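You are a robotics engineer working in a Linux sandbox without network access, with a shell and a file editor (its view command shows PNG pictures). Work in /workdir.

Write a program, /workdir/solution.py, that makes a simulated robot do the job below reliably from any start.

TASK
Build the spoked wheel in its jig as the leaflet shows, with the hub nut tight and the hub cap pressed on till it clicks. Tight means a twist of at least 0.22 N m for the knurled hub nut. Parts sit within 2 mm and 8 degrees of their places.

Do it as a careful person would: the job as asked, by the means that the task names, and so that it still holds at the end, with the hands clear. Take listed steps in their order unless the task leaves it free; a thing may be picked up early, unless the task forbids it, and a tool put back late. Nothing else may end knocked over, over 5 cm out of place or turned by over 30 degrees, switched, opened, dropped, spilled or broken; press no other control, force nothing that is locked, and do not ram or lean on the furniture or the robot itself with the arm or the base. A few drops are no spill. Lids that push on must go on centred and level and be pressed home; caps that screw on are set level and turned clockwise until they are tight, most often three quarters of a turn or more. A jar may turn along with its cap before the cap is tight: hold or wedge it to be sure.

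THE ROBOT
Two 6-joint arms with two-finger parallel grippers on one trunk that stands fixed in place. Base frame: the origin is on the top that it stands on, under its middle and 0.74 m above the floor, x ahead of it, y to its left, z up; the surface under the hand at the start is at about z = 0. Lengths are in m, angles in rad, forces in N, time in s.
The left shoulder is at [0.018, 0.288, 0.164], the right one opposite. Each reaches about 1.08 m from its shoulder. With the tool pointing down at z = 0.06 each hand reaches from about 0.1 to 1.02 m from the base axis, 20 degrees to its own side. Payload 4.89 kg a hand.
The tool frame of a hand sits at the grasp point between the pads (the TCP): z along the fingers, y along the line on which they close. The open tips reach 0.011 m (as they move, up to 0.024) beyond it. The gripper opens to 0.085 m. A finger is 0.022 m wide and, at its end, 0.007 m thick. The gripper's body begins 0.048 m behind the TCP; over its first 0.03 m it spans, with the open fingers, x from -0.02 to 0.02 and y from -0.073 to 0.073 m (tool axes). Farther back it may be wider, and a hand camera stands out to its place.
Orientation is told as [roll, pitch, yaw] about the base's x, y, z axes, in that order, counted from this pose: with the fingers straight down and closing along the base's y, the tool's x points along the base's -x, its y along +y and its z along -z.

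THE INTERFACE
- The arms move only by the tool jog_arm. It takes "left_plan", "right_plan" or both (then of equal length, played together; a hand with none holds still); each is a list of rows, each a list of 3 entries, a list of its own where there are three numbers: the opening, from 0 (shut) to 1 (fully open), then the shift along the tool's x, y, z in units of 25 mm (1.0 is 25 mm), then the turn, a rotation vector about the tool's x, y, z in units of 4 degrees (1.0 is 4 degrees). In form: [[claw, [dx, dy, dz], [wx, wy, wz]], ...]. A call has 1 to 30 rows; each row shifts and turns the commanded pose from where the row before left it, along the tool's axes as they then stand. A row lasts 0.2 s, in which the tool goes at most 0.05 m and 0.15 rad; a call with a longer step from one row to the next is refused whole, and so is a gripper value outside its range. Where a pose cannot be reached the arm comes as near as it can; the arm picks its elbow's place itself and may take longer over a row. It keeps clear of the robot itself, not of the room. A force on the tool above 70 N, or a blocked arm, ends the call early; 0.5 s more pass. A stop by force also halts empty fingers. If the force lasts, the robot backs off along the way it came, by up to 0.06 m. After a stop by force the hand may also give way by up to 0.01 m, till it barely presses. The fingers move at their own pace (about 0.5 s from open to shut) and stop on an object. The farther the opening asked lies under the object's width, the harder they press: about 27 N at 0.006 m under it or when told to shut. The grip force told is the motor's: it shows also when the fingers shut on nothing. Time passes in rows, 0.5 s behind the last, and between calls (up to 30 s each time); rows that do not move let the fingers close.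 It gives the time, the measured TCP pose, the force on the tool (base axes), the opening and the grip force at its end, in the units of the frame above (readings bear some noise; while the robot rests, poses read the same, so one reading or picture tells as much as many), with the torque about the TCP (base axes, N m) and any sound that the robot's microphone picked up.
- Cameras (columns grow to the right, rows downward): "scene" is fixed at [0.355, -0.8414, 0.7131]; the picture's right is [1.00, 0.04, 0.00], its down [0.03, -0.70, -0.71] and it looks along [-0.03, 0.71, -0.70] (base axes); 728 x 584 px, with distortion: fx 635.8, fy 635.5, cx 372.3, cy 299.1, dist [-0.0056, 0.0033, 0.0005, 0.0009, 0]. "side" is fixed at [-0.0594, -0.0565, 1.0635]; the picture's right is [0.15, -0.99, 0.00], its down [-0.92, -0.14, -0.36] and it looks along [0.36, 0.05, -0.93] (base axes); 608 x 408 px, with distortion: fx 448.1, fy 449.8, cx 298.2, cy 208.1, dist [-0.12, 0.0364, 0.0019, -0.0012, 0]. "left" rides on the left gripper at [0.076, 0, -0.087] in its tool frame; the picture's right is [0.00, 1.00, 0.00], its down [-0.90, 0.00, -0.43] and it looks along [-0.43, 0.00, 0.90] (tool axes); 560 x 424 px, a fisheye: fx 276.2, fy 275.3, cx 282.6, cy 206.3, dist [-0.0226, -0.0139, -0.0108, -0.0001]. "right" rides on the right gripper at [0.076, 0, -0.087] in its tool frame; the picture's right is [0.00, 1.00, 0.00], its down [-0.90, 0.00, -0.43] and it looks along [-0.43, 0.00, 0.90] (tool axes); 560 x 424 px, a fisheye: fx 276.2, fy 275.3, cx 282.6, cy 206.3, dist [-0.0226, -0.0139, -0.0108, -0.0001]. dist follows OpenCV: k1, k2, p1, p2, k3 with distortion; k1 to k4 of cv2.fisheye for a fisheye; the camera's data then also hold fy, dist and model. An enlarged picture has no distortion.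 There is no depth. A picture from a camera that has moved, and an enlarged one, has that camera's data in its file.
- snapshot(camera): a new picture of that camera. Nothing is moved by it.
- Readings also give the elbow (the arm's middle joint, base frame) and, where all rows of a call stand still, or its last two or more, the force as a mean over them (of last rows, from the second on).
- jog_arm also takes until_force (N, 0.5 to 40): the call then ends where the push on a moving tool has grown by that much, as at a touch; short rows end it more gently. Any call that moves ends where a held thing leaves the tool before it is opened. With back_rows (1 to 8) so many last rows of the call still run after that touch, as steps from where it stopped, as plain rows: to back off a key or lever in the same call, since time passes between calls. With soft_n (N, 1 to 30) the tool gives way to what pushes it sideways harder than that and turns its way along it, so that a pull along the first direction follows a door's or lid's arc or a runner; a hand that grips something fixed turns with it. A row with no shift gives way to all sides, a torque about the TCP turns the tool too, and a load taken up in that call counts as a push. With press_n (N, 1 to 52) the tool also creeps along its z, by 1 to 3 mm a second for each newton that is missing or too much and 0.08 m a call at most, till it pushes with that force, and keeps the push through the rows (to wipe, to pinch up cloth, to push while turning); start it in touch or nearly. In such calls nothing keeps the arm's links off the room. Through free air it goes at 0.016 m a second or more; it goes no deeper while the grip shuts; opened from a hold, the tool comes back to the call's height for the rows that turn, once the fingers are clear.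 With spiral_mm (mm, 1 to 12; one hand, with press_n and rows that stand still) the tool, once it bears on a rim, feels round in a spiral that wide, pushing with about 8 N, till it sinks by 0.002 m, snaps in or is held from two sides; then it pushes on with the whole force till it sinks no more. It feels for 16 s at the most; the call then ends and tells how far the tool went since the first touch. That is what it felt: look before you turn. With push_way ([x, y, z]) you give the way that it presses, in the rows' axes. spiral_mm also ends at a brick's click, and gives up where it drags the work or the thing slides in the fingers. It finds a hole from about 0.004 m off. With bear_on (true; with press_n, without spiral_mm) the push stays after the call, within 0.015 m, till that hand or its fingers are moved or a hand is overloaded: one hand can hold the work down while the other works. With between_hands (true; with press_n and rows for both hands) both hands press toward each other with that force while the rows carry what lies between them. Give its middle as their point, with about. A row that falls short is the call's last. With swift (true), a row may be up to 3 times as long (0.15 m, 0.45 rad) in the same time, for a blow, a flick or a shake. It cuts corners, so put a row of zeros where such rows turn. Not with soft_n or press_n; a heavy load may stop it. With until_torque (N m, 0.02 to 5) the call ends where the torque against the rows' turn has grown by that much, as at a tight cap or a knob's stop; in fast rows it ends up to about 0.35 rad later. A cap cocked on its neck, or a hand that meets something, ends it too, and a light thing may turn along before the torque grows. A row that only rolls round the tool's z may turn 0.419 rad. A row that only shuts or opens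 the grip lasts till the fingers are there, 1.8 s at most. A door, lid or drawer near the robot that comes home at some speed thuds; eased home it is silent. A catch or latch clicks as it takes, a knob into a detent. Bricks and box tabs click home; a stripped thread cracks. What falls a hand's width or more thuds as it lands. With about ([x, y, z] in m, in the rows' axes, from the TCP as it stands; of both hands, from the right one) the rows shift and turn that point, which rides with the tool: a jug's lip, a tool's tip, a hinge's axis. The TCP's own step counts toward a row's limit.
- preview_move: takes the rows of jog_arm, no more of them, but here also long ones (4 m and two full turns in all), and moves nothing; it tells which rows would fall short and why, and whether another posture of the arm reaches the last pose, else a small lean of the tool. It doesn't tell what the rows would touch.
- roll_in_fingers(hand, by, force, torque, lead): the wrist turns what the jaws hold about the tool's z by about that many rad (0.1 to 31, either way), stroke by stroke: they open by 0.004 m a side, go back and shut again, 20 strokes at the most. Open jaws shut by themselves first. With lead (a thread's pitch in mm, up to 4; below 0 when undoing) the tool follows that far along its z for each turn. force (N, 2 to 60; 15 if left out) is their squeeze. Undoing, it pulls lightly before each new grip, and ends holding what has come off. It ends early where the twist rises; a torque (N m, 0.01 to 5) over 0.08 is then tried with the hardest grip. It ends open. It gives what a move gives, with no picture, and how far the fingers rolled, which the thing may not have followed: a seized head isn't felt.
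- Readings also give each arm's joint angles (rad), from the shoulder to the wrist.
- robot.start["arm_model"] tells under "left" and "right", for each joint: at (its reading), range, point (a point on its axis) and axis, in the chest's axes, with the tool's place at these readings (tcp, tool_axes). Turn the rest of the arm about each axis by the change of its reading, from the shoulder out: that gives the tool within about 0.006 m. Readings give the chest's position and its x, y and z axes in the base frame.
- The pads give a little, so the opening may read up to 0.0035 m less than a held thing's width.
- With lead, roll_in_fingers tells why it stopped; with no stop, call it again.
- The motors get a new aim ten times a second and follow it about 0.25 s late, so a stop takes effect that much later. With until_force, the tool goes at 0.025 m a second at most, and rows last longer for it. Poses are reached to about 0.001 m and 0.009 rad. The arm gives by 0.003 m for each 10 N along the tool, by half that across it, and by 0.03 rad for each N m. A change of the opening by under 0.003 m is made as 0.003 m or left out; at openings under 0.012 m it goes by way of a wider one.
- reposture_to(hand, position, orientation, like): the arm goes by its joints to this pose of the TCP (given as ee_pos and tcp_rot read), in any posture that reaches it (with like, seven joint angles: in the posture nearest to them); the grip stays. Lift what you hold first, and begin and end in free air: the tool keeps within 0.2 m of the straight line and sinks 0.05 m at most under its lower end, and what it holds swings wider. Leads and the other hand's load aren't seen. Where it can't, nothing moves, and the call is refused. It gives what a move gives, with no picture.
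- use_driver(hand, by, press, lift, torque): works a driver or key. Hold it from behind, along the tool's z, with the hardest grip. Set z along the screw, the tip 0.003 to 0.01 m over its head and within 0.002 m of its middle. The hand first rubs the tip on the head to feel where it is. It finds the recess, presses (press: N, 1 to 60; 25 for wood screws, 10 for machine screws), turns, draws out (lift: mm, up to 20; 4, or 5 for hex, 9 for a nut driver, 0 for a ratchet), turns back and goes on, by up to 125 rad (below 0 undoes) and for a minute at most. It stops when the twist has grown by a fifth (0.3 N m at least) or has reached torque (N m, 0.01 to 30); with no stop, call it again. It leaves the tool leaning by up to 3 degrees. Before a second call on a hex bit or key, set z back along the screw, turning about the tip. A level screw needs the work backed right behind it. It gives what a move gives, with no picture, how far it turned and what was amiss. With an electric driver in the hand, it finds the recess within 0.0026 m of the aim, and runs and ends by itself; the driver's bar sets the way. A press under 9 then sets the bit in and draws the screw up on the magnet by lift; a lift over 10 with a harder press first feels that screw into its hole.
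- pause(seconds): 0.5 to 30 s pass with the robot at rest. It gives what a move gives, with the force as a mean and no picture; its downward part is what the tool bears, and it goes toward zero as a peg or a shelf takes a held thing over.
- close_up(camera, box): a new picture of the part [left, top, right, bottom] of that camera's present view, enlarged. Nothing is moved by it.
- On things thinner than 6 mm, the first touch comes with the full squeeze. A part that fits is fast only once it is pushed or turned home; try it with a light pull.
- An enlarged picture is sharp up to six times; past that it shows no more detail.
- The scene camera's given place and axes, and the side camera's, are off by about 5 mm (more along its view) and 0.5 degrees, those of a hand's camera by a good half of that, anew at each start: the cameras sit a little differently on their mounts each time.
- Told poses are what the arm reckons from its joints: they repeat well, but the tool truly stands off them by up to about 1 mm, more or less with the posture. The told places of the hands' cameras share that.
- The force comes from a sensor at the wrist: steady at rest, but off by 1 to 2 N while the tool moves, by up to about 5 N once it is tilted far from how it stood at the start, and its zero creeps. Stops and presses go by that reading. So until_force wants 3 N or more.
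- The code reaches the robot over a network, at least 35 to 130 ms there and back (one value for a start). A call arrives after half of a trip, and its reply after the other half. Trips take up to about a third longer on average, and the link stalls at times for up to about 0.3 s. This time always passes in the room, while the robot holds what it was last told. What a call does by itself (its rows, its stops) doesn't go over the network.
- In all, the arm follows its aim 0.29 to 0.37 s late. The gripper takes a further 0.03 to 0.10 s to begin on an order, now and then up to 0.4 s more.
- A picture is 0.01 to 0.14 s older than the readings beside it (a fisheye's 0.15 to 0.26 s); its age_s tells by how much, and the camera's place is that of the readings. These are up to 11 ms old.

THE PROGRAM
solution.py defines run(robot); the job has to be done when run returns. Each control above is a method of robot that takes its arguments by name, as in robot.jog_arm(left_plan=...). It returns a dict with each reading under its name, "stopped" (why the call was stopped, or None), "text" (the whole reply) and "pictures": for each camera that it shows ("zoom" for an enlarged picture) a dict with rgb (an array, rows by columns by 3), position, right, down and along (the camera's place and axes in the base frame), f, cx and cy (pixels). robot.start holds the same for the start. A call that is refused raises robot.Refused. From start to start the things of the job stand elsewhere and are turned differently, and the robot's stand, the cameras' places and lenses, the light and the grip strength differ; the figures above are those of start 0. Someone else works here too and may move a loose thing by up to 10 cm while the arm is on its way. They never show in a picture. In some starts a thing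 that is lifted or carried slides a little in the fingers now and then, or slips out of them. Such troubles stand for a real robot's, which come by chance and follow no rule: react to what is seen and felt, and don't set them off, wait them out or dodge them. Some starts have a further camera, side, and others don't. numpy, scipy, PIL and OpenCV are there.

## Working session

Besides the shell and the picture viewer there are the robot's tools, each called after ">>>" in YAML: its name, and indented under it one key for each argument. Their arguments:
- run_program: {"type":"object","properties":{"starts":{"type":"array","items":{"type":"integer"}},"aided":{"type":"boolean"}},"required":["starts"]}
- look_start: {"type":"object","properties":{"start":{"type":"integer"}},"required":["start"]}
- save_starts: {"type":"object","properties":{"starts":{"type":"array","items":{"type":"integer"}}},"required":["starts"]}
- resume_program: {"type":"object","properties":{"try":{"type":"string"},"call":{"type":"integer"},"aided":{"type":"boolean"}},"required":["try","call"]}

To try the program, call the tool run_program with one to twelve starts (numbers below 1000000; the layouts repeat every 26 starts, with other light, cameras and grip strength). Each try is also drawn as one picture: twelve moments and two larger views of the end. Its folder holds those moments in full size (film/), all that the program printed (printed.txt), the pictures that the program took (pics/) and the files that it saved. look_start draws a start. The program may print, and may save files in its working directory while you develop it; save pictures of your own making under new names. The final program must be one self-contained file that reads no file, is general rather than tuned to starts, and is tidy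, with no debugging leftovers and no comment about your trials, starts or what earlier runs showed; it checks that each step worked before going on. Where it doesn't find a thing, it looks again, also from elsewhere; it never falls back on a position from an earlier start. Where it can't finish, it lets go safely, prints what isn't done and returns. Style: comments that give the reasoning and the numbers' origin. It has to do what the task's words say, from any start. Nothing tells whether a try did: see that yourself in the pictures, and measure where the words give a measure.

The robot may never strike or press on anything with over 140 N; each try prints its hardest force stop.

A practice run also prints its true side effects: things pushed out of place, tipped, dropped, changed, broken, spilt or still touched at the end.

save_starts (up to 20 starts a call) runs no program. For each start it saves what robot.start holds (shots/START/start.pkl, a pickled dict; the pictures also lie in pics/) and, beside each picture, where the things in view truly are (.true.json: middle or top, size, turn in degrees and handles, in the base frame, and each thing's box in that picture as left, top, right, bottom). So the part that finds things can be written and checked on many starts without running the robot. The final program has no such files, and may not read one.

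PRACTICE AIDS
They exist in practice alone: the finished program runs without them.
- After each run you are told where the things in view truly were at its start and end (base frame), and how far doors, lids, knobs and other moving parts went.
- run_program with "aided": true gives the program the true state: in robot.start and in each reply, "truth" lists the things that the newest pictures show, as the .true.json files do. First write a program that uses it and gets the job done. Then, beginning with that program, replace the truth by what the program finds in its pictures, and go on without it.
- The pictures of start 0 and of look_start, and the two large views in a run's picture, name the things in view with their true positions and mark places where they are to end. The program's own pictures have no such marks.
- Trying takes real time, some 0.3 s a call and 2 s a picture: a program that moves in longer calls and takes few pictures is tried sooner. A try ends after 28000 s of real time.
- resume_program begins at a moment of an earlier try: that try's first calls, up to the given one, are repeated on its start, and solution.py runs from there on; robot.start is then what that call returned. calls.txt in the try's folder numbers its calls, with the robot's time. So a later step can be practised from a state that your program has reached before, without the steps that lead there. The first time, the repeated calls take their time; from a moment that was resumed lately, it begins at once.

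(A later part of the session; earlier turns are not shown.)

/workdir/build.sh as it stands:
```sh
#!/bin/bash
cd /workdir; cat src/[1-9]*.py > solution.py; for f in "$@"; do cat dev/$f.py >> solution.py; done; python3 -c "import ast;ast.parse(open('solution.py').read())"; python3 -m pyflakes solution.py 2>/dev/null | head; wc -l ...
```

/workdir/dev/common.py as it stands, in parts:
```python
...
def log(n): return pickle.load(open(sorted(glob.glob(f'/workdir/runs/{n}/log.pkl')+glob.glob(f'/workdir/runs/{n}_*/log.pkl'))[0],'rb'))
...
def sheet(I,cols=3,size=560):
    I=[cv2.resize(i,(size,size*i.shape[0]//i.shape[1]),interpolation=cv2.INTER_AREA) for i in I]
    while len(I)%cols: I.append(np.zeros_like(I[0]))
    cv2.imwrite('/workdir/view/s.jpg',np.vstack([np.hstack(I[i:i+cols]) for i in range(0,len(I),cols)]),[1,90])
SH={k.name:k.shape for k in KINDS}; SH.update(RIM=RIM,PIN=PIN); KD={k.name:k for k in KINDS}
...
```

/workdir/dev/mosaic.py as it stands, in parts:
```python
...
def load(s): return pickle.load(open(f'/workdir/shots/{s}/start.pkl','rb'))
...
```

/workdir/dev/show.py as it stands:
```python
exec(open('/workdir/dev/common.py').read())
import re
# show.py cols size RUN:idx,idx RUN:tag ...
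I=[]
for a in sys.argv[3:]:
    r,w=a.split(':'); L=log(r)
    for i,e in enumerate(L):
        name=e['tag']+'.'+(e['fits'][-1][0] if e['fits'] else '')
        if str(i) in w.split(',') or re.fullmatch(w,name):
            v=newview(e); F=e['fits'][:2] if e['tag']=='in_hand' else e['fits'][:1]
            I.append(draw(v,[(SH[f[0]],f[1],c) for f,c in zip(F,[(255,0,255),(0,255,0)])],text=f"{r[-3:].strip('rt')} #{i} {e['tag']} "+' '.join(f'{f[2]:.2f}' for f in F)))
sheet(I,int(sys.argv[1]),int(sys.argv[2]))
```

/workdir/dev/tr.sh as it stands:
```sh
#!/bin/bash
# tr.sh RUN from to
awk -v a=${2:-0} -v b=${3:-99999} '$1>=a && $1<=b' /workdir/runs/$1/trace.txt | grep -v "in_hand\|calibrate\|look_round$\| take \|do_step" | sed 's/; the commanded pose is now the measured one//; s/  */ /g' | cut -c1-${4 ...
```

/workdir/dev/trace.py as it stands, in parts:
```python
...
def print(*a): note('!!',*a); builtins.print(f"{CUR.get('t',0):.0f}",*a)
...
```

>>> run_program:
  starts: [1040,1044,1045,1046,1048,1050,1051,1053,1057,1062,1063,1064]

```text
start 1040: the program ran to its end; ended at 841 s after 502 calls; force stops 0; side effects: none; picture: runs/032_start1040/film.png
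truly, at the start (base frame, m): wheel hub middle [0.377, 0.173, 0.031], turned -96.0 degrees; slotted hub ring middle [0.611, 0.219, 0.008], turned 10.0 degrees; hub cover middle [0.415, -0.219, 0.005], turned -125.0 degrees; steel spoke middle [0.191, 0.275, 0.022], turned 22.0 degrees; steel spoke middle [0.207, 0.239, 0.022], turned 23.0 degrees; steel spoke middle [0.222, 0.203, 0.022], turned 24.0 degrees; steel spoke middle [0.238, 0.168, 0.022], turned 25.0 degrees; steel spoke middle [0.254, 0.132, 0.022], turned 24.0 degrees; steel spoke middle [0.273, -0.184, 0.022], turned -1.0 degrees; steel spoke middle [0.271, -0.223, 0.022], turned -2.0 degrees; steel spoke middle [0.27, -0.262, 0.022], turned -4.0 degrees; steel spoke middle [0.269, -0.301, 0.022], turned -2.0 degrees; steel spoke middle [0.267, -0.34, 0.022], turned -1.0 degrees; flanged axle bush middle [0.467, -0.079, 0.018], turned 24.0 degrees; knurled hub nut middle [0.198, -0.4, 0.006], turned 85.0 degrees; domed hub cap middle [0.071, -0.286, 0.012], turned -167.0 degrees
truly, at the end (base frame, m): wheel hub middle [0.306, -0.035, 0.046], turned -92.0 degrees; slotted hub ring middle [0.306, -0.034, 0.04], turned 17.0 degrees; hub cover middle [0.306, -0.034, 0.052], turned -105.0 degrees; steel spoke middle [0.257, -0.07, 0.029], turned -144.0 degrees; steel spoke middle [0.355, 0.001, 0.046], turned 36.0 degrees; steel spoke middle [0.288, 0.023, 0.046], turned 108.0 degrees; steel spoke middle [0.325, 0.023, 0.029], turned 72.0 degrees; steel spoke middle [0.257, 0.001, 0.029], turned 144.0 degrees; steel spoke middle [0.246, -0.034, 0.046], turned -179.0 degrees; steel spoke middle [0.324, -0.092, 0.029], turned -71.0 degrees; steel spoke middle [0.367, -0.035, 0.029], turned 1.0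 degrees; steel spoke middle [0.355, -0.07, 0.046], turned -36.0 degrees; steel spoke middle [0.287, -0.092, 0.046], turned -107.0 degrees; flanged axle bush middle [0.306, -0.035, 0.067], turned 29.0 degrees; knurled hub nut middle [0.306, -0.035, 0.062], turned 84.0 degrees; domed hub cap middle [0.306, -0.035, 0.081], turned -121.0 degrees
nut: the nut was not between the fingers as they closed
The wheel is built, the nut is tight and the cap has clicked.

start 1044: the program ran to its end; ended at 944 s after 542 calls; force stops 0; side effects: none; picture: runs/032_start1044/film.png
truly, at the start (base frame, m): wheel hub middle [0.584, 0.314, 0.031], turned -152.0 degrees; slotted hub ring middle [0.489, 0.173, 0.008], turned 27.0 degrees; hub cover middle [0.388, -0.221, 0.005], turned -31.0 degrees; steel spoke middle [0.285, 0.31, 0.022], turned 13.0 degrees; steel spoke middle [0.295, 0.273, 0.022], turned 13.0 degrees; steel spoke middle [0.305, 0.235, 0.022], turned 15.0 degrees; steel spoke middle [0.314, 0.197, 0.022], turned 16.0 degrees; steel spoke middle [0.324, 0.159, 0.022], turned 14.0 degrees; steel spoke middle [0.26, -0.223, 0.022], turned 1.0 degrees; steel spoke middle [0.259, -0.262, 0.022], turned -1.0 degrees; steel spoke middle [0.259, -0.301, 0.022], turned -2.0 degrees; steel spoke middle [0.259, -0.34, 0.022], turned -1.0 degrees; steel spoke middle [0.259, -0.379, 0.022], turned 1.0 degrees; flanged axle bush middle [0.412, -0.31, 0.018], turned 77.0 degrees; knurled hub nut middle [0.052, -0.295, 0.006], turned 79.0 degrees; domed hub cap middle [0.442, -0.417, 0.012], turned 31.0 degrees
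truly, at the end (base frame, m): wheel hub middle [0.306, -0.035, 0.046], turned -164.0 degrees; slotted hub ring middle [0.306, -0.035, 0.04], turned 16.0 degrees; hub cover middle [0.305, -0.035, 0.052], turned -32.0 degrees; steel spoke middle [0.354, -0.071, 0.046], turned -35.0 degrees; steel spoke middle [0.366, -0.036, 0.029], turned 1.0 degrees; steel spoke middle [0.257, -0.07, 0.029], turned -144.0 degrees; steel spoke middle [0.324, -0.092, 0.029], turned -71.0 degrees; steel spoke middle [0.325, 0.022, 0.029], turned 72.0 degrees; steel spoke middle [0.355, 0.0, 0.046], turned 36.0 degrees; steel spoke middle [0.288, 0.023, 0.046], turned 108.0 degrees; steel spoke middle [0.287, -0.092, 0.046], turned -107.0 degrees; steel spoke middle [0.245, -0.034, 0.046], turned -180.0 degrees; steel spoke middle [0.257, 0.001, 0.029], turned 144.0 degrees; flanged axle bush middle [0.306, -0.035, 0.067], turned 91.0 degrees; knurled hub nut middle [0.306, -0.035, 0.062], turned 105.0 degrees; domed hub cap middle [0.306, -0.035, 0.081], turned 30.0 degrees
bush: the bush has slid too far in the fingers
bush: the bush has slid too far in the fingers
The wheel is built, the nut is tight and the cap has clicked.

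start 1045: the program ran to its end; ended at 806 s after 466 calls; force stops 0; side effects: none; picture: runs/032_start1045/film.png
truly, at the start (base frame, m): wheel hub middle [0.329, 0.382, 0.031], turned 158.0 degrees; slotted hub ring middle [0.366, 0.214, 0.008], turned -32.0 degrees; hub cover middle [0.361, -0.245, 0.005], turned 25.0 degrees; steel spoke middle [0.22, 0.308, 0.022], turned -18.0 degrees; steel spoke middle [0.209, 0.271, 0.022], turned -17.0 degrees; steel spoke middle [0.198, 0.233, 0.022], turned -16.0 degrees; steel spoke middle [0.187, 0.196, 0.022], turned -15.0 degrees; steel spoke middle [0.176, 0.158, 0.022], turned -16.0 degrees; steel spoke middle [0.206, -0.219, 0.022], turned 1.0 degrees; steel spoke middle [0.206, -0.258, 0.022], turned 0.0 degrees; steel spoke middle [0.206, -0.297, 0.022], turned -1.0 degrees; steel spoke middle [0.206, -0.336, 0.022], turned 0.0 degrees; steel spoke middle [0.206, -0.375, 0.022], turned 1.0 degrees; flanged axle bush middle [0.046, -0.154, 0.018], turned 114.0 degrees; knurled hub nut middle [0.445, -0.322, 0.006], turned 170.0 degrees; domed hub cap middle [0.387, -0.395, 0.012], turned -153.0 degrees
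truly, at the end (base frame, m): wheel hub middle [0.256, -0.035, 0.046], turned 125.0 degrees; slotted hub ring middle [0.257, -0.035, 0.04], turned -54.0 degrees; hub cover middle [0.256, -0.035, 0.052], turned 24.0 degrees; steel spoke middle [0.317, -0.035, 0.029], turned 0.0 degrees; steel spoke middle [0.208, -0.069, 0.029], turned -144.0 degrees; steel spoke middle [0.274, -0.092, 0.029], turned -72.0 degrees; steel spoke middle [0.276, 0.023, 0.029], turned 72.0 degrees; steel spoke middle [0.208, 0.001, 0.029], turned 144.0 degrees; steel spoke middle [0.306, 0.001, 0.046], turned 37.0 degrees; steel spoke middle [0.238, 0.023, 0.046], turned 108.0 degrees; steel spoke middle [0.237, -0.092, 0.046], turned -108.0 degrees; steel spoke middle [0.305, -0.071, 0.046], turned -36.0 degrees; steel spoke middle [0.196, -0.034, 0.046], turned -180.0 degrees; flanged axle bush middle [0.257, -0.035, 0.067], turned 140.0 degrees; knurled hub nut middle [0.256, -0.035, 0.062], turned 148.0 degrees; domed hub cap middle [0.256, -0.035, 0.081], turned -154.0 degrees
The wheel is built, the nut is tight and the cap has clicked.

start 1046: the program ran to its end; ended at 853 s after 487 calls; force stops 0; side effects: none; picture: runs/032_start1046/film.png
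truly, at the start (base frame, m): wheel hub middle [0.437, 0.33, 0.031], turned -10.0 degrees; slotted hub ring middle [0.303, 0.384, 0.008], turned -40.0 degrees; hub cover middle [0.366, -0.218, 0.005], turned -155.0 degrees; steel spoke middle [0.185, 0.295, 0.022], turned -25.0 degrees; steel spoke middle [0.169, 0.26, 0.022], turned -25.0 degrees; steel spoke middle [0.153, 0.224, 0.022], turned -24.0 degrees; steel spoke middle [0.137, 0.189, 0.022], turned -23.0 degrees; steel spoke middle [0.121, 0.153, 0.022], turned -24.0 degrees; steel spoke middle [0.184, -0.21, 0.022], turned 8.0 degrees; steel spoke middle [0.188, -0.249, 0.022], turned 6.0 degrees; steel spoke middle [0.193, -0.288, 0.022], turned 5.0 degrees; steel spoke middle [0.197, -0.326, 0.022], turned 6.0 degrees; steel spoke middle [0.202, -0.365, 0.022], turned 8.0 degrees; flanged axle bush middle [0.464, -0.27, 0.018], turned 20.0 degrees; knurled hub nut middle [0.408, -0.426, 0.006], turned 128.0 degrees; domed hub cap middle [0.489, -0.208, 0.012], turned -111.0 degrees
truly, at the end (base frame, m): wheel hub middle [0.306, -0.034, 0.046], turned -19.0 degrees; slotted hub ring middle [0.306, -0.034, 0.04], turned -55.0 degrees; hub cover middle [0.306, -0.034, 0.052], turned -156.0 degrees; steel spoke middle [0.367, -0.035, 0.029], turned 1.0 degrees; steel spoke middle [0.257, -0.07, 0.029], turned -143.0 degrees; steel spoke middle [0.325, -0.092, 0.029], turned -71.0 degrees; steel spoke middle [0.325, 0.024, 0.029], turned 72.0 degrees; steel spoke middle [0.258, 0.001, 0.029], turned 144.0 degrees; steel spoke middle [0.355, 0.001, 0.046], turned 37.0 degrees; steel spoke middle [0.288, 0.023, 0.046], turned 109.0 degrees; steel spoke middle [0.246, -0.034, 0.046], turned -179.0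 degrees; steel spoke middle [0.355, -0.07, 0.046], turned -35.0 degrees; steel spoke middle [0.287, -0.092, 0.046], turned -107.0 degrees; flanged axle bush middle [0.306, -0.034, 0.067], turned 20.0 degrees; knurled hub nut middle [0.306, -0.034, 0.062], turned 127.0 degrees; domed hub cap middle [0.306, -0.034, 0.081], turned -111.0 degrees
ring: the ring was not between the fingers as they closed
The wheel is built, the nut is tight and the cap has clicked.

start 1048: the program ran to its end; ended at 948 s after 515 calls; force stops 0; side effects: none; picture: runs/032_start1048/film.png
truly, at the start (base frame, m): wheel hub middle [0.117, 0.29, 0.031], turned 59.0 degrees; slotted hub ring middle [0.374, 0.278, 0.008], turned 53.0 degrees; hub cover middle [0.572, -0.261, 0.005], turned 15.0 degrees; steel spoke middle [0.246, 0.272, 0.022], turned 2.0 degrees; steel spoke middle [0.249, 0.233, 0.022], turned 2.0 degrees; steel spoke middle [0.251, 0.194, 0.022], turned 4.0 degrees; steel spoke middle [0.254, 0.155, 0.022], turned 5.0 degrees; steel spoke middle [0.256, 0.116, 0.022], turned 4.0 degrees; steel spoke middle [0.261, -0.208, 0.022], turned 0.0 degrees; steel spoke middle [0.26, -0.247, 0.022], turned -2.0 degrees; steel spoke middle [0.26, -0.286, 0.022], turned -3.0 degrees; steel spoke middle [0.259, -0.325, 0.022], turned -2.0 degrees; steel spoke middle [0.258, -0.363, 0.022], turned 0.0 degrees; flanged axle bush middle [0.184, -0.427, 0.018], turned 124.0 degrees; knurled hub nut middle [0.155, -0.231, 0.006], turned -21.0 degrees; domed hub cap middle [0.362, -0.261, 0.012], turned -70.0 degrees
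truly, at the end (base frame, m): wheel hub middle [0.306, -0.035, 0.046], turned -20.0 degrees; slotted hub ring middle [0.306, -0.035, 0.04], turned 16.0 degrees; hub cover middle [0.306, -0.035, 0.052], turned 70.0 degrees; steel spoke middle [0.257, -0.07, 0.029], turned -144.0 degrees; steel spoke middle [0.356, 0.0, 0.046], turned 36.0 degrees; steel spoke middle [0.324, -0.093, 0.029], turned -72.0 degrees; steel spoke middle [0.258, 0.001, 0.029], turned 144.0 degrees; steel spoke middle [0.288, 0.023, 0.046], turned 109.0 degrees; steel spoke middle [0.367, -0.036, 0.029], turned 0.0 degrees; steel spoke middle [0.325, 0.022, 0.029], turned 72.0 degrees; steel spoke middle [0.354, -0.071, 0.046], turned -36.0 degrees; steel spoke middle [0.286, -0.093, 0.046], turned -108.0 degrees; steel spoke middle [0.245, -0.034, 0.046], turned -180.0 degrees; flanged axle bush middle [0.306, -0.035, 0.067], turned 168.0 degrees; knurled hub nut middle [0.306, -0.035, 0.062], turned -20.0 degrees; domed hub cap middle [0.306, -0.035, 0.081], turned -69.0 degrees
hub: the hub was not between the fingers as they closed
cover: the cover slipped out of the fingers
The wheel is built, the nut is tight and the cap has clicked.

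start 1050: the program ran to its end; ended at 876 s after 482 calls; force stops 0; side effects: none; picture: runs/032_start1050/film.png
truly, at the start (base frame, m): wheel hub middle [0.311, 0.359, 0.031], turned 27.0 degrees; slotted hub ring middle [0.364, 0.141, 0.008], turned 161.0 degrees; hub cover middle [0.076, -0.276, 0.005], turned 176.0 degrees; steel spoke middle [0.252, 0.28, 0.022], turned -10.0 degrees; steel spoke middle [0.246, 0.241, 0.022], turned -10.0 degrees; steel spoke middle [0.24, 0.202, 0.022], turned -8.0 degrees; steel spoke middle [0.234, 0.164, 0.022], turned -7.0 degrees; steel spoke middle [0.228, 0.125, 0.022], turned -8.0 degrees; steel spoke middle [0.258, -0.271, 0.022], turned 5.0 degrees; steel spoke middle [0.261, -0.309, 0.022], turned 3.0 degrees; steel spoke middle [0.263, -0.348, 0.022], turned 2.0 degrees; steel spoke middle [0.265, -0.387, 0.022], turned 3.0 degrees; steel spoke middle [0.267, -0.426, 0.022], turned 5.0 degrees; flanged axle bush middle [0.504, -0.395, 0.018], turned -98.0 degrees; knurled hub nut middle [0.354, -0.281, 0.006], turned -1.0 degrees; domed hub cap middle [0.37, -0.458, 0.012], turned 84.0 degrees
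truly, at the end (base frame, m): wheel hub middle [0.306, -0.085, 0.046], turned -17.0 degrees; slotted hub ring middle [0.305, -0.085, 0.04], turned 165.0 degrees; hub cover middle [0.306, -0.085, 0.052], turned -160.0 degrees; steel spoke middle [0.256, -0.05, 0.029], turned 146.0 degrees; steel spoke middle [0.257, -0.122, 0.029], turned -143.0 degrees; steel spoke middle [0.325, -0.143, 0.029], turned -71.0 degrees; steel spoke middle [0.366, -0.084, 0.029], turned 1.0 degrees; steel spoke middle [0.323, -0.028, 0.029], turned 74.0 degrees; steel spoke middle [0.353, -0.049, 0.046], turned 37.0 degrees; steel spoke middle [0.285, -0.028, 0.046], turned 110.0 degrees; steel spoke middle [0.356, -0.119, 0.046], turned -34.0 degrees; steel spoke middle [0.288, -0.143, 0.046], turned -106.0 degrees; steel spoke middle [0.245, -0.087, 0.046], turned -178.0 degrees; flanged axle bush middle [0.306, -0.085, 0.067], turned -97.0 degrees; knurled hub nut middle [0.306, -0.085, 0.062], turned -17.0 degrees; domed hub cap middle [0.306, -0.085, 0.081], turned 89.0 degrees
The wheel is built, the nut is tight and the cap has clicked.

start 1051: the program ran to its end; ended at 971 s after 563 calls; force stops 0; side effects: none; picture: runs/032_start1051/film.png
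truly, at the start (base frame, m): wheel hub middle [0.187, 0.401, 0.031], turned -13.0 degrees; slotted hub ring middle [0.463, 0.276, 0.008], turned -67.0 degrees; hub cover middle [0.551, -0.389, 0.005], turned -78.0 degrees; steel spoke middle [0.127, 0.291, 0.022], turned 30.0 degrees; steel spoke middle [0.148, 0.257, 0.022], turned 30.0 degrees; steel spoke middle [0.168, 0.224, 0.022], turned 32.0 degrees; steel spoke middle [0.188, 0.191, 0.022], turned 33.0 degrees; steel spoke middle [0.209, 0.157, 0.022], turned 32.0 degrees; steel spoke middle [0.263, -0.254, 0.022], turned -4.0 degrees; steel spoke middle [0.26, -0.293, 0.022], turned -6.0 degrees; steel spoke middle [0.256, -0.331, 0.022], turned -7.0 degrees; steel spoke middle [0.253, -0.37, 0.022], turned -6.0 degrees; steel spoke middle [0.249, -0.409, 0.022], turned -4.0 degrees; flanged axle bush middle [0.141, -0.246, 0.018], turned -139.0 degrees; knurled hub nut middle [0.376, -0.468, 0.006], turned -111.0 degrees; domed hub cap middle [0.293, -0.489, 0.012], turned 49.0 degrees
truly, at the end (base frame, m): wheel hub middle [0.306, -0.035, 0.046], turned -88.0 degrees; slotted hub ring middle [0.306, -0.035, 0.04], turned -55.0 degrees; hub cover middle [0.305, -0.036, 0.052], turned -34.0 degrees; steel spoke middle [0.257, -0.072, 0.029], turned -144.0 degrees; steel spoke middle [0.355, 0.0, 0.046], turned 36.0 degrees; steel spoke middle [0.325, -0.092, 0.029], turned -72.0 degrees; steel spoke middle [0.324, 0.022, 0.029], turned 71.0 degrees; steel spoke middle [0.257, -0.001, 0.029], turned 144.0 degrees; steel spoke middle [0.367, -0.035, 0.029], turned -1.0 degrees; steel spoke middle [0.288, 0.022, 0.046], turned 108.0 degrees; steel spoke middle [0.245, -0.035, 0.046], turned -179.0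 degrees; steel spoke middle [0.354, -0.072, 0.046], turned -36.0 degrees; steel spoke middle [0.287, -0.093, 0.046], turned -107.0 degrees; flanged axle bush middle [0.305, -0.035, 0.067], turned -117.0 degrees; knurled hub nut middle [0.306, -0.035, 0.062], turned -61.0 degrees; domed hub cap middle [0.306, -0.035, 0.081], turned 72.0 degrees
upper spoke 1: the spoke slipped out of the fingers
The wheel is built, the nut is tight and the cap has clicked.

start 1053: the program ran to its end; ended at 878 s after 492 calls; force stops 0; side effects: none; picture: runs/032_start1053/film.png
truly, at the start (base frame, m): wheel hub middle [0.356, 0.279, 0.031], turned -166.0 degrees; slotted hub ring middle [0.193, 0.428, 0.008], turned 0.0 degrees; hub cover middle [0.316, -0.471, 0.005], turned 7.0 degrees; steel spoke middle [0.153, 0.284, 0.022], turned -24.0 degrees; steel spoke middle [0.138, 0.248, 0.022], turned -24.0 degrees; steel spoke middle [0.122, 0.212, 0.022], turned -23.0 degrees; steel spoke middle [0.107, 0.176, 0.022], turned -22.0 degrees; steel spoke middle [0.092, 0.14, 0.022], turned -23.0 degrees; steel spoke middle [0.23, -0.191, 0.022], turned 0.0 degrees; steel spoke middle [0.229, -0.23, 0.022], turned -2.0 degrees; steel spoke middle [0.228, -0.269, 0.022], turned -3.0 degrees; steel spoke middle [0.227, -0.308, 0.022], turned -2.0 degrees; steel spoke middle [0.226, -0.347, 0.022], turned 0.0 degrees; flanged axle bush middle [0.45, -0.008, 0.018], turned 166.0 degrees; knurled hub nut middle [0.406, -0.249, 0.006], turned 109.0 degrees; domed hub cap middle [0.427, -0.349, 0.012], turned 36.0 degrees
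truly, at the end (base frame, m): wheel hub middle [0.306, -0.035, 0.046], turned 123.0 degrees; slotted hub ring middle [0.306, -0.034, 0.04], turned -57.0 degrees; hub cover middle [0.306, -0.035, 0.052], turned 27.0 degrees; steel spoke middle [0.257, 0.002, 0.029], turned 144.0 degrees; steel spoke middle [0.257, -0.069, 0.029], turned -144.0 degrees; steel spoke middle [0.324, -0.092, 0.029], turned -71.0 degrees; steel spoke middle [0.325, 0.023, 0.029], turned 72.0 degrees; steel spoke middle [0.245, -0.033, 0.046], turned -179.0 degrees; steel spoke middle [0.367, -0.035, 0.029], turned 1.0 degrees; steel spoke middle [0.288, 0.023, 0.046], turned 108.0 degrees; steel spoke middle [0.355, 0.001, 0.046], turned 36.0 degrees; steel spoke middle [0.287, -0.091, 0.046], turned -107.0 degrees; steel spoke middle [0.355, -0.071, 0.046], turned -35.0 degrees; flanged axle bush middle [0.306, -0.035, 0.067], turned 143.0 degrees; knurled hub nut middle [0.306, -0.035, 0.062], turned 87.0 degrees; domed hub cap middle [0.306, -0.035, 0.081], turned 35.0 degrees
hub: the hub was not between the fingers as they closed
The wheel is built, the nut is tight and the cap has clicked.

start 1057: the program ran to its end; ended at 904 s after 554 calls; force stops 0; side effects: none; picture: runs/032_start1057/film.png
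truly, at the start (base frame, m): wheel hub middle [0.395, 0.336, 0.031], turned -5.0 degrees; slotted hub ring middle [0.444, 0.173, 0.008], turned -1.0 degrees; hub cover middle [0.191, -0.481, 0.005], turned 27.0 degrees; steel spoke middle [0.201, 0.328, 0.022], turned 6.0 degrees; steel spoke middle [0.206, 0.289, 0.022], turned 6.0 degrees; steel spoke middle [0.21, 0.25, 0.022], turned 7.0 degrees; steel spoke middle [0.215, 0.211, 0.022], turned 8.0 degrees; steel spoke middle [0.22, 0.173, 0.022], turned 7.0 degrees; steel spoke middle [0.225, -0.204, 0.022], turned -18.0 degrees; steel spoke middle [0.213, -0.241, 0.022], turned -19.0 degrees; steel spoke middle [0.2, -0.278, 0.022], turned -20.0 degrees; steel spoke middle [0.187, -0.315, 0.022], turned -19.0 degrees; steel spoke middle [0.175, -0.352, 0.022], turned -18.0 degrees; flanged axle bush middle [0.434, -0.185, 0.018], turned -47.0 degrees; knurled hub nut middle [0.453, -0.337, 0.006], turned 39.0 degrees; domed hub cap middle [0.526, -0.272, 0.012], turned 74.0 degrees
truly, at the end (base frame, m): wheel hub middle [0.306, -0.035, 0.046], turned -19.0 degrees; slotted hub ring middle [0.306, -0.035, 0.04], turned 17.0 degrees; hub cover middle [0.306, -0.036, 0.052], turned 49.0 degrees; steel spoke middle [0.367, -0.035, 0.029], turned 1.0 degrees; steel spoke middle [0.258, -0.071, 0.029], turned -143.0 degrees; steel spoke middle [0.325, -0.093, 0.029], turned -71.0 degrees; steel spoke middle [0.324, 0.022, 0.029], turned 73.0 degrees; steel spoke middle [0.257, -0.001, 0.029], turned 145.0 degrees; steel spoke middle [0.355, 0.001, 0.046], turned 37.0 degrees; steel spoke middle [0.287, 0.022, 0.046], turned 109.0 degrees; steel spoke middle [0.246, -0.036, 0.046], turned -179.0 degrees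; steel spoke middle [0.355, -0.07, 0.046], turned -34.0 degrees; steel spoke middle [0.288, -0.092, 0.046], turned -107.0 degrees; flanged axle bush middle [0.306, -0.035, 0.067], turned -56.0 degrees; knurled hub nut middle [0.306, -0.035, 0.062], turned 21.0 degrees; domed hub cap middle [0.306, -0.035, 0.081], turned 75.0 degrees
The wheel is built, the nut is tight and the cap has clicked.

start 1062: the program ran to its end; ended at 919 s after 495 calls; force stops 0; side effects: none; picture: runs/032_start1062/film.png
truly, at the start (base frame, m): wheel hub middle [0.361, 0.231, 0.031], turned -161.0 degrees; slotted hub ring middle [0.334, 0.373, 0.008], turned -165.0 degrees; hub cover middle [0.459, -0.44, 0.005], turned 37.0 degrees; steel spoke middle [0.25, 0.29, 0.022], turned -24.0 degrees; steel spoke middle [0.235, 0.254, 0.022], turned -24.0 degrees; steel spoke middle [0.22, 0.218, 0.022], turned -22.0 degrees; steel spoke middle [0.204, 0.182, 0.022], turned -22.0 degrees; steel spoke middle [0.189, 0.146, 0.022], turned -23.0 degrees; steel spoke middle [0.242, -0.22, 0.022], turned 1.0 degrees; steel spoke middle [0.242, -0.259, 0.022], turned -1.0 degrees; steel spoke middle [0.242, -0.298, 0.022], turned -2.0 degrees; steel spoke middle [0.241, -0.337, 0.022], turned -1.0 degrees; steel spoke middle [0.241, -0.376, 0.022], turned 1.0 degrees; flanged axle bush middle [0.363, -0.206, 0.018], turned 52.0 degrees; knurled hub nut middle [0.434, -0.266, 0.006], turned -58.0 degrees; domed hub cap middle [0.155, -0.164, 0.012], turned 10.0 degrees
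truly, at the end (base frame, m): wheel hub middle [0.306, -0.035, 0.046], turned -164.0 degrees; slotted hub ring middle [0.306, -0.034, 0.04], turned 160.0 degrees; hub cover middle [0.306, -0.035, 0.052], turned 57.0 degrees; steel spoke middle [0.367, -0.035, 0.029], turned 1.0 degrees; steel spoke middle [0.257, -0.07, 0.029], turned -144.0 degrees; steel spoke middle [0.324, -0.092, 0.029], turned -71.0 degrees; steel spoke middle [0.326, 0.023, 0.029], turned 72.0 degrees; steel spoke middle [0.258, 0.001, 0.029], turned 144.0 degrees; steel spoke middle [0.355, 0.001, 0.046], turned 36.0 degrees; steel spoke middle [0.288, 0.023, 0.046], turned 108.0 degrees; steel spoke middle [0.246, -0.034, 0.046], turned -180.0 degrees; steel spoke middle [0.355, -0.07, 0.046], turned -35.0 degrees; steel spoke middle [0.287, -0.092, 0.046], turned -107.0 degrees; flanged axle bush middle [0.306, -0.035, 0.067], turned 47.0 degrees; knurled hub nut middle [0.306, -0.035, 0.062], turned -77.0 degrees; domed hub cap middle [0.306, -0.035, 0.081], turned 32.0 degrees
cover: the cover was not between the fingers as they closed
The wheel is built, the nut is tight and the cap has clicked.

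start 1063: the program ran to its end; ended at 1080 s after 606 calls; force stops 0; side effects: none; picture: runs/032_start1063/film.png
truly, at the start (base frame, m): wheel hub middle [0.328, 0.371, 0.031], turned 96.0 degrees; slotted hub ring middle [0.508, 0.244, 0.008], turned 98.0 degrees; hub cover middle [0.415, -0.201, 0.005], turned -103.0 degrees; steel spoke middle [0.217, 0.278, 0.022], turned 3.0 degrees; steel spoke middle [0.219, 0.239, 0.022], turned 3.0 degrees; steel spoke middle [0.222, 0.2, 0.022], turned 5.0 degrees; steel spoke middle [0.225, 0.161, 0.022], turned 6.0 degrees; steel spoke middle [0.228, 0.123, 0.022], turned 4.0 degrees; steel spoke middle [0.141, -0.197, 0.022], turned 25.0 degrees; steel spoke middle [0.157, -0.233, 0.022], turned 24.0 degrees; steel spoke middle [0.173, -0.268, 0.022], turned 23.0 degrees; steel spoke middle [0.189, -0.304, 0.022], turned 24.0 degrees; steel spoke middle [0.205, -0.339, 0.022], turned 25.0 degrees; flanged axle bush middle [0.369, -0.197, 0.009], turned 123.0 degrees; knurled hub nut middle [0.382, -0.391, 0.006], turned -138.0 degrees; domed hub cap middle [0.293, -0.432, 0.012], turned -83.0 degrees
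truly, at the end (base frame, m): wheel hub middle [0.306, -0.035, 0.046], turned 51.0 degrees; slotted hub ring middle [0.306, -0.035, 0.04], turned 87.0 degrees; hub cover middle [0.306, -0.034, 0.052], turned -108.0 degrees; steel spoke middle [0.257, -0.07, 0.029], turned -142.0 degrees; steel spoke middle [0.324, -0.092, 0.029], turned -71.0 degrees; steel spoke middle [0.258, 0.0, 0.029], turned 145.0 degrees; steel spoke middle [0.325, 0.022, 0.029], turned 72.0 degrees; steel spoke middle [0.366, -0.036, 0.029], turned 0.0 degrees; steel spoke middle [0.356, 0.0, 0.046], turned 36.0 degrees; steel spoke middle [0.288, 0.022, 0.046], turned 109.0 degrees; steel spoke middle [0.287, -0.093, 0.046], turned -106.0 degrees; steel spoke middle [0.355, -0.072, 0.046], turned -35.0 degrees; steel spoke middle [0.245, -0.035, 0.046], turned -178.0 degrees; flanged axle bush middle [0.306, -0.035, 0.067], turned -70.0 degrees; knurled hub nut middle [0.306, -0.035, 0.062], turned -136.0 degrees; domed hub cap middle [0.306, -0.035, 0.081], turned -59.0 degrees
lower spoke 2: the spoke slipped out of the fingers
upper spoke 2: the spoke slipped out of the fingers
cover: the cover slipped out of the fingers
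bush: the bush was not between the fingers as they closed
The wheel is built, the nut is tight and the cap has clicked.

start 1064: the program ran to its end; ended at 948 s after 505 calls; force stops 0; side effects: none; picture: runs/032_start1064/film.png
truly, at the start (base frame, m): wheel hub middle [0.447, 0.277, 0.031], turned -85.0 degrees; slotted hub ring middle [0.406, 0.167, 0.008], turned 66.0 degrees; hub cover middle [0.588, -0.406, 0.005], turned -14.0 degrees; steel spoke middle [0.217, 0.235, 0.022], turned 35.0 degrees; steel spoke middle [0.24, 0.203, 0.022], turned 35.0 degrees; steel spoke middle [0.263, 0.172, 0.022], turned 37.0 degrees; steel spoke middle [0.286, 0.141, 0.022], turned 38.0 degrees; steel spoke middle [0.309, 0.109, 0.022], turned 37.0 degrees; steel spoke middle [0.246, -0.266, 0.022], turned 6.0 degrees; steel spoke middle [0.249, -0.305, 0.022], turned 5.0 degrees; steel spoke middle [0.253, -0.344, 0.022], turned 3.0 degrees; steel spoke middle [0.256, -0.383, 0.022], turned 5.0 degrees; steel spoke middle [0.259, -0.422, 0.022], turned 6.0 degrees; flanged axle bush middle [0.096, -0.267, 0.018], turned -37.0 degrees; knurled hub nut middle [0.365, -0.529, 0.006], turned 95.0 degrees; domed hub cap middle [0.485, -0.377, 0.012], turned 107.0 degrees
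truly, at the end (base frame, m): wheel hub middle [0.306, -0.085, 0.046], turned -91.0 degrees; slotted hub ring middle [0.306, -0.084, 0.04], turned 89.0 degrees; hub cover middle [0.306, -0.085, 0.052], turned 29.0 degrees; steel spoke middle [0.325, -0.029, 0.029], turned 72.0 degrees; steel spoke middle [0.257, -0.12, 0.029], turned -144.0 degrees; steel spoke middle [0.324, -0.143, 0.029], turned -72.0 degrees; steel spoke middle [0.258, -0.049, 0.029], turned 144.0 degrees; steel spoke middle [0.367, -0.085, 0.029], turned 0.0 degrees; steel spoke middle [0.355, -0.05, 0.046], turned 36.0 degrees; steel spoke middle [0.288, -0.028, 0.046], turned 108.0 degrees; steel spoke middle [0.246, -0.084, 0.046], turned -179.0 degrees; steel spoke middle [0.354, -0.121, 0.046], turned -36.0 degrees; steel spoke middle [0.287, -0.142, 0.046], turned -108.0 degrees; knurled hub nut middle [0.306, -0.085, 0.062], turned 169.0 degrees; domed hub cap middle [0.306, -0.085, 0.081], turned 106.0 degrees; spoke rack middle [0.263, 0.172, 0.01], turned -54.0 degrees
hub: the hub was not between the fingers as they closed
The wheel is built, the nut is tight and the cap has clicked.
```

```bash
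cd /workdir && ls runs/032_start1064/pics | tail -16 | tr '\n' ' '; echo; ls runs/032_start1044/pics/*.png | wc -l;  ls runs/032_start1044/pics/*.png | tail -22 | xargs -n1 basename | tr '\n' ' '; tail -75 runs/032_start1044/calls.txt | cut -c1-110 | head -8
```

```text
484_zoom.json 484_zoom.png 492_zoom.json 492_zoom.png 493_zoom.json 493_zoom.png 519_zoom.json 519_zoom.png 522_zoom.json 522_zoom.png 530_zoom.json 530_zoom.png 531_zoom.json 531_zoom.png 539_zoom.json 539_zoom.png 
108
385_zoom.png 396_zoom.png 397_zoom.png 404_zoom.png 442_zoom.png 451_zoom.png 452_zoom.png 478_zoom.png 479_zoom.png 487_zoom.png 497_zoom.png 498_zoom.png 524_zoom.png 525_zoom.png 533_zoom.png 541_zoom.png 542_zoom.png 555_zoom.png 558_zoom.png 570_zoom.png 571_zoom.png 579_zoom.png 468 821.1 s jog_arm
469 822.4 s jog_arm
470 823.6 s jog_arm
471 824.9 s jog_arm
472 826.1 s jog_arm
473 843.4 s jog_arm
474 860.2 s jog_arm
475 861.3 s jog_arm
```

View /workdir/runs/032_start1064/film.png

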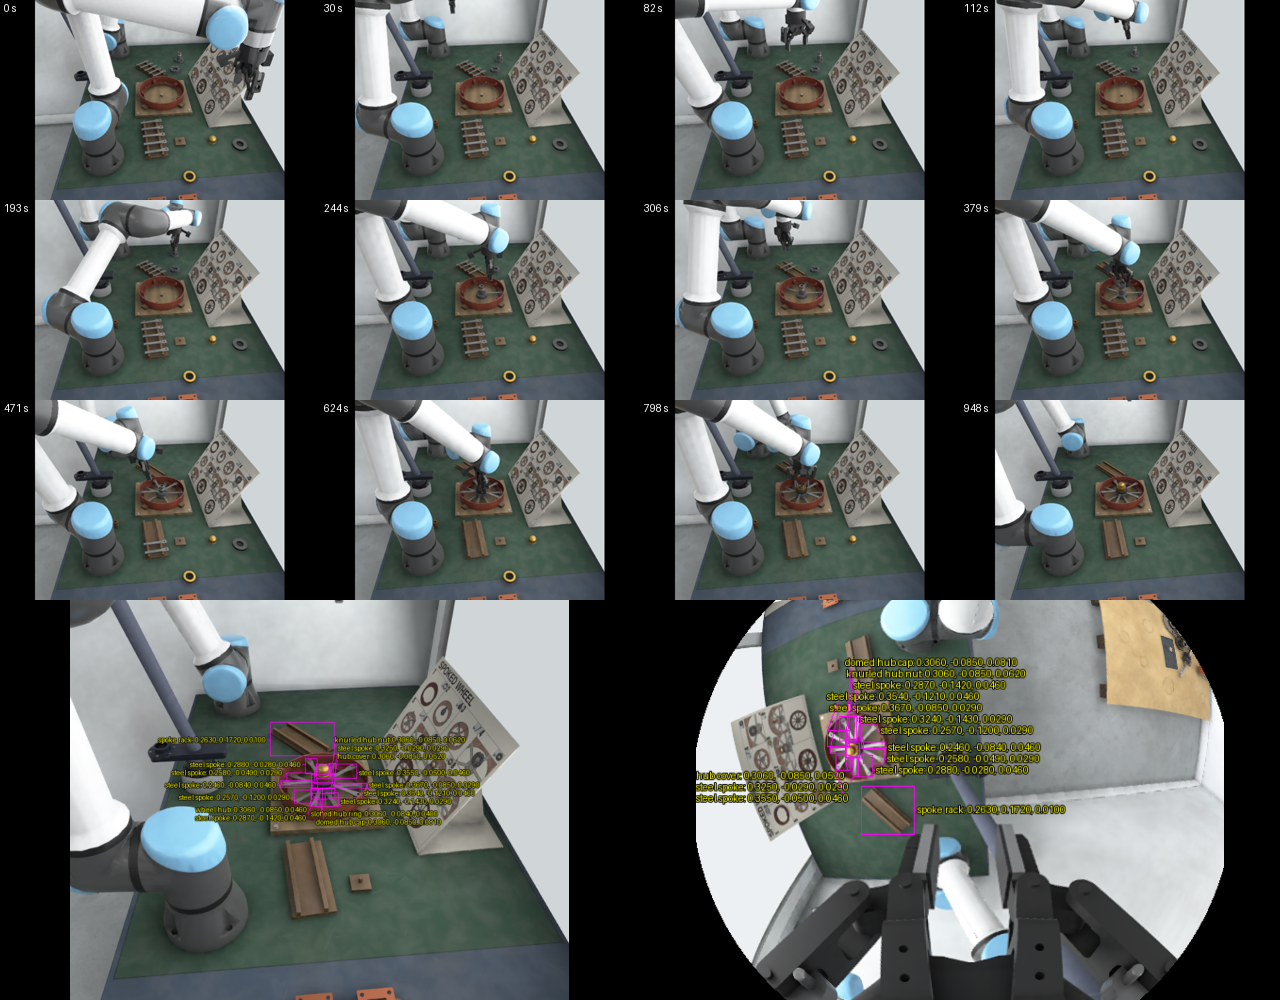

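```bash
cd /workdir && cat > dev/pics.py <<'EOF'
import sys,cv2,numpy as np,glob
cols,size=map(int,sys.argv[1:3]); I=[]
for a in sys.argv[3:]:
    r,w=a.split(':')
    for k in w.split(','):
        im=cv2.imread(glob.glob(f'runs/{r}/pics/{k}_*.png')[0]); c=np.zeros((560,560,3),np.uint8); c[:im.shape[0],:im.shape[1]]=im[:560,:560]; cv2.putText(c,f'{r[-4:]} {k}',(4,24),0,.9,(0,255,255),2); I.append(cv2.resize(c,(size,size),interpolation=cv2.INTER_AREA))
while len(I)%cols: I.append(0*I[0])
cv2.imwrite('view/s.jpg',np.vstack([np.hstack(I[i:i+cols]) for i in range(0,len(I),cols)]))
EOF
python3 dev/pics.py 4 330 032_start1064:531,539 032_start1044:442,451,479,497,525,533
```

```text
(no output)
```

View /workdir/view/s.jpg

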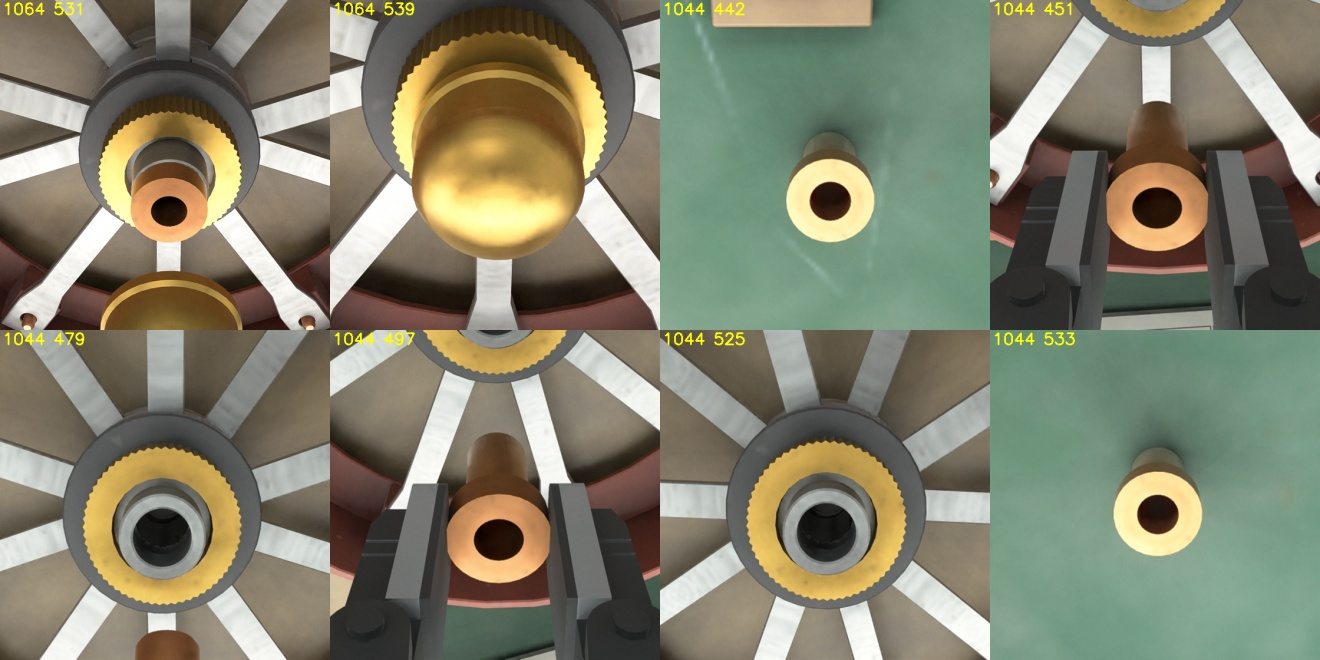

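```bash
cd /workdir && cp solution.py dev/old/solution_032.py && ./build.sh trace
```

```text
2284 solution.py
```

>>> run_program:
  starts: [1044]
  aided: true

```text
start 1044: the program ran to its end; ended at 710 s after 360 calls; force stops 0; side effects: none; picture: runs/033_start1044/film.png
truly, at the start (base frame, m): wheel hub middle [0.584, 0.314, 0.031], turned -152.0 degrees; slotted hub ring middle [0.489, 0.173, 0.008], turned 27.0 degrees; hub cover middle [0.388, -0.221, 0.005], turned -31.0 degrees; steel spoke middle [0.285, 0.31, 0.022], turned 13.0 degrees; steel spoke middle [0.295, 0.273, 0.022], turned 13.0 degrees; steel spoke middle [0.305, 0.235, 0.022], turned 15.0 degrees; steel spoke middle [0.314, 0.197, 0.022], turned 16.0 degrees; steel spoke middle [0.324, 0.159, 0.022], turned 14.0 degrees; steel spoke middle [0.26, -0.223, 0.022], turned 1.0 degrees; steel spoke middle [0.259, -0.262, 0.022], turned -1.0 degrees; steel spoke middle [0.259, -0.301, 0.022], turned -2.0 degrees; steel spoke middle [0.259, -0.34, 0.022], turned -1.0 degrees; steel spoke middle [0.259, -0.379, 0.022], turned 1.0 degrees; flanged axle bush middle [0.412, -0.31, 0.018], turned 77.0 degrees; knurled hub nut middle [0.052, -0.295, 0.006], turned 79.0 degrees; domed hub cap middle [0.442, -0.417, 0.012], turned 31.0 degrees
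truly, at the end (base frame, m): wheel hub middle [0.306, -0.035, 0.046], turned -162.0 degrees; slotted hub ring middle [0.489, 0.173, 0.008], turned 27.0 degrees; hub cover middle [0.388, -0.221, 0.005], turned -31.0 degrees; steel spoke middle [0.285, 0.31, 0.022], turned 13.0 degrees; steel spoke middle [0.366, -0.036, 0.029], turned 0.0 degrees; steel spoke middle [0.304, 0.235, 0.022], turned 15.0 degrees; steel spoke middle [0.314, 0.197, 0.022], turned 16.0 degrees; steel spoke middle [0.319, 0.125, 0.002], turned 23.0 degrees; steel spoke middle [0.26, -0.223, 0.022], turned 1.0 degrees; steel spoke middle [0.259, -0.262, 0.022], turned -1.0 degrees; steel spoke middle [0.259, -0.301, 0.022], turned -2.0 degrees; steel spoke middle [0.259, -0.34, 0.022], turned -1.0 degrees; steel spoke middle [0.259, -0.379, 0.022], turned 1.0 degrees; flanged axle bush middle [0.412, -0.31, 0.018], turned 77.0 degrees; knurled hub nut middle [0.052, -0.295, 0.006], turned 79.0 degrees; domed hub cap middle [0.442, -0.417, 0.012], turned 31.0 degrees
205 lower spoke 2: the spoke slipped out of the fingers
262 lower spoke 2: the spoke could not be reached, as the fingers met something
316 lower spoke 2: the spoke could not be reached, as the fingers met something
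370 lower spoke 2: the spoke could not be reached, as the fingers met something
425 lower spoke 2: the spoke could not be reached, as the fingers met something
483 lower spoke 2: the spoke could not be reached, as the fingers met something
538 lower spoke 2: the spoke could not be reached, as the fingers met something
596 lower spoke 2: the spoke could not be reached, as the fingers met something
652 lower spoke 2: the spoke could not be reached, as the fingers met something
708 lower spoke 2: the spoke could not be reached, as the fingers met something
710 Not done: lower spoke 2, lower spoke 3, lower spoke 4, lower spoke 5, ring, upper spoke 1, upper spoke 2, upper spoke 3, upper spoke 4, upper spoke 5, cover, nut, bush, cap
710 END left 14 cpu 391 refusals 0
```

```bash
cd /workdir && dev/tr.sh 033_start1044 200 720 200 | grep "close_on\|touch" | sed 's/could not be reached, as the fingers met something//; s/np.float64//' | cut -c1-130; python3 - <<'EOF'
import pickle
L=pickle.load(open('/workdir/runs/033_start1044/log.pkl','rb'))
I=[i for i,e in enumerate(L) if e['t']>205]; H=[i for i in I if 'hunt' in L[i]]; A=[i for i in I if L[i]['tag']=='look_at']; print(H,A)
import os; os.system(f'cd /workdir; python3 dev/show.py 3 440 033_start1044:{H[0]},{H[0]+2},{H[0]+4},{A[0]},{A[4]},{A[-1]}')
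print({t['name']:t for e in L for t in e['truth'] or [] if 'rack' in t['name'] or 'peg' in t['name']})
EOF
```

```text
 259.2 touch True [ 0.4 0.1 21.3] F [ 0.3 -0.3 1. ]
 259.2 close_on  op 0.0264 0.01 0.026000000000000002 None tips in part [-35.7 0. 19.3]
 313.1 touch True [ 3.1 0.6 14.3] F [-0.8 0.2 1.1]
 313.1 close_on  op 0.0167 0.01 0.017 None tips in part [-52.5 -0.6 15.2]
 367.4 touch True [ 0.6 -0.3 9.8] F [-0.2 -0.5 1.1]
 367.4 close_on  op 0.0163 0.01 0.017 None tips in part [-35.6 -0.4 7.8]
 422.6 touch True [ 3.1 1.6 14.3] F [-0.2 0.4 1.3]
 422.6 close_on  op 0.0167 0.01 0.017 None tips in part [-52.1 0.3 15.3]
 480.3 touch True [0. 0.2 9.8] F [ 0.2 -0.3 0.5]
 480.3 close_on  op 0.0177 0.01 0.017 None tips in part [-35.8 0.2 7.8]
 535.8 touch True [ 3.4 1. 14.2] F [-0.5 0.5 1.2]
 535.8 close_on  op 0.0177 0.01 0.017 None tips in part [-52.1 -0.2 15.2]
 593.0 touch True [ 0.1 -0.4 21.8] F [-0.1 -0.1 0.9]
 593.0 close_on  op 0.0228 0.016 0.023 ((-1.9095836023552692e-14), 0) tips in part [ 3.9 -0.4 19.8]
 648.7 touch True [ 0.4 -0.1 9.9] F [-0.1 -0.4 0.7]
 648.7 close_on  op 0.0163 0.01 0.017 None tips in part [-35.7 -0.2 7.9]
 705.2 touch True [ 3.3 1. 14.4] F [0. 0.6 1.2]
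 705.2 close_on  op 0.0167 0.01 0.017 None tips in part [-52.3 -0.3 15.4]
[25, 33, 41, 49, 57, 65, 73, 81, 89] [31, 39, 47, 55, 63, 71, 79, 87, 95]
{'peg board': {'name': 'peg board', 'centre': [0.356, -0.32, 0.01], 'size': [0.04, 0.04, 0.02], 'yaw': -90.0, 'tilt': 0, 'foot_top_z': [0.0, 0.02]}}
```

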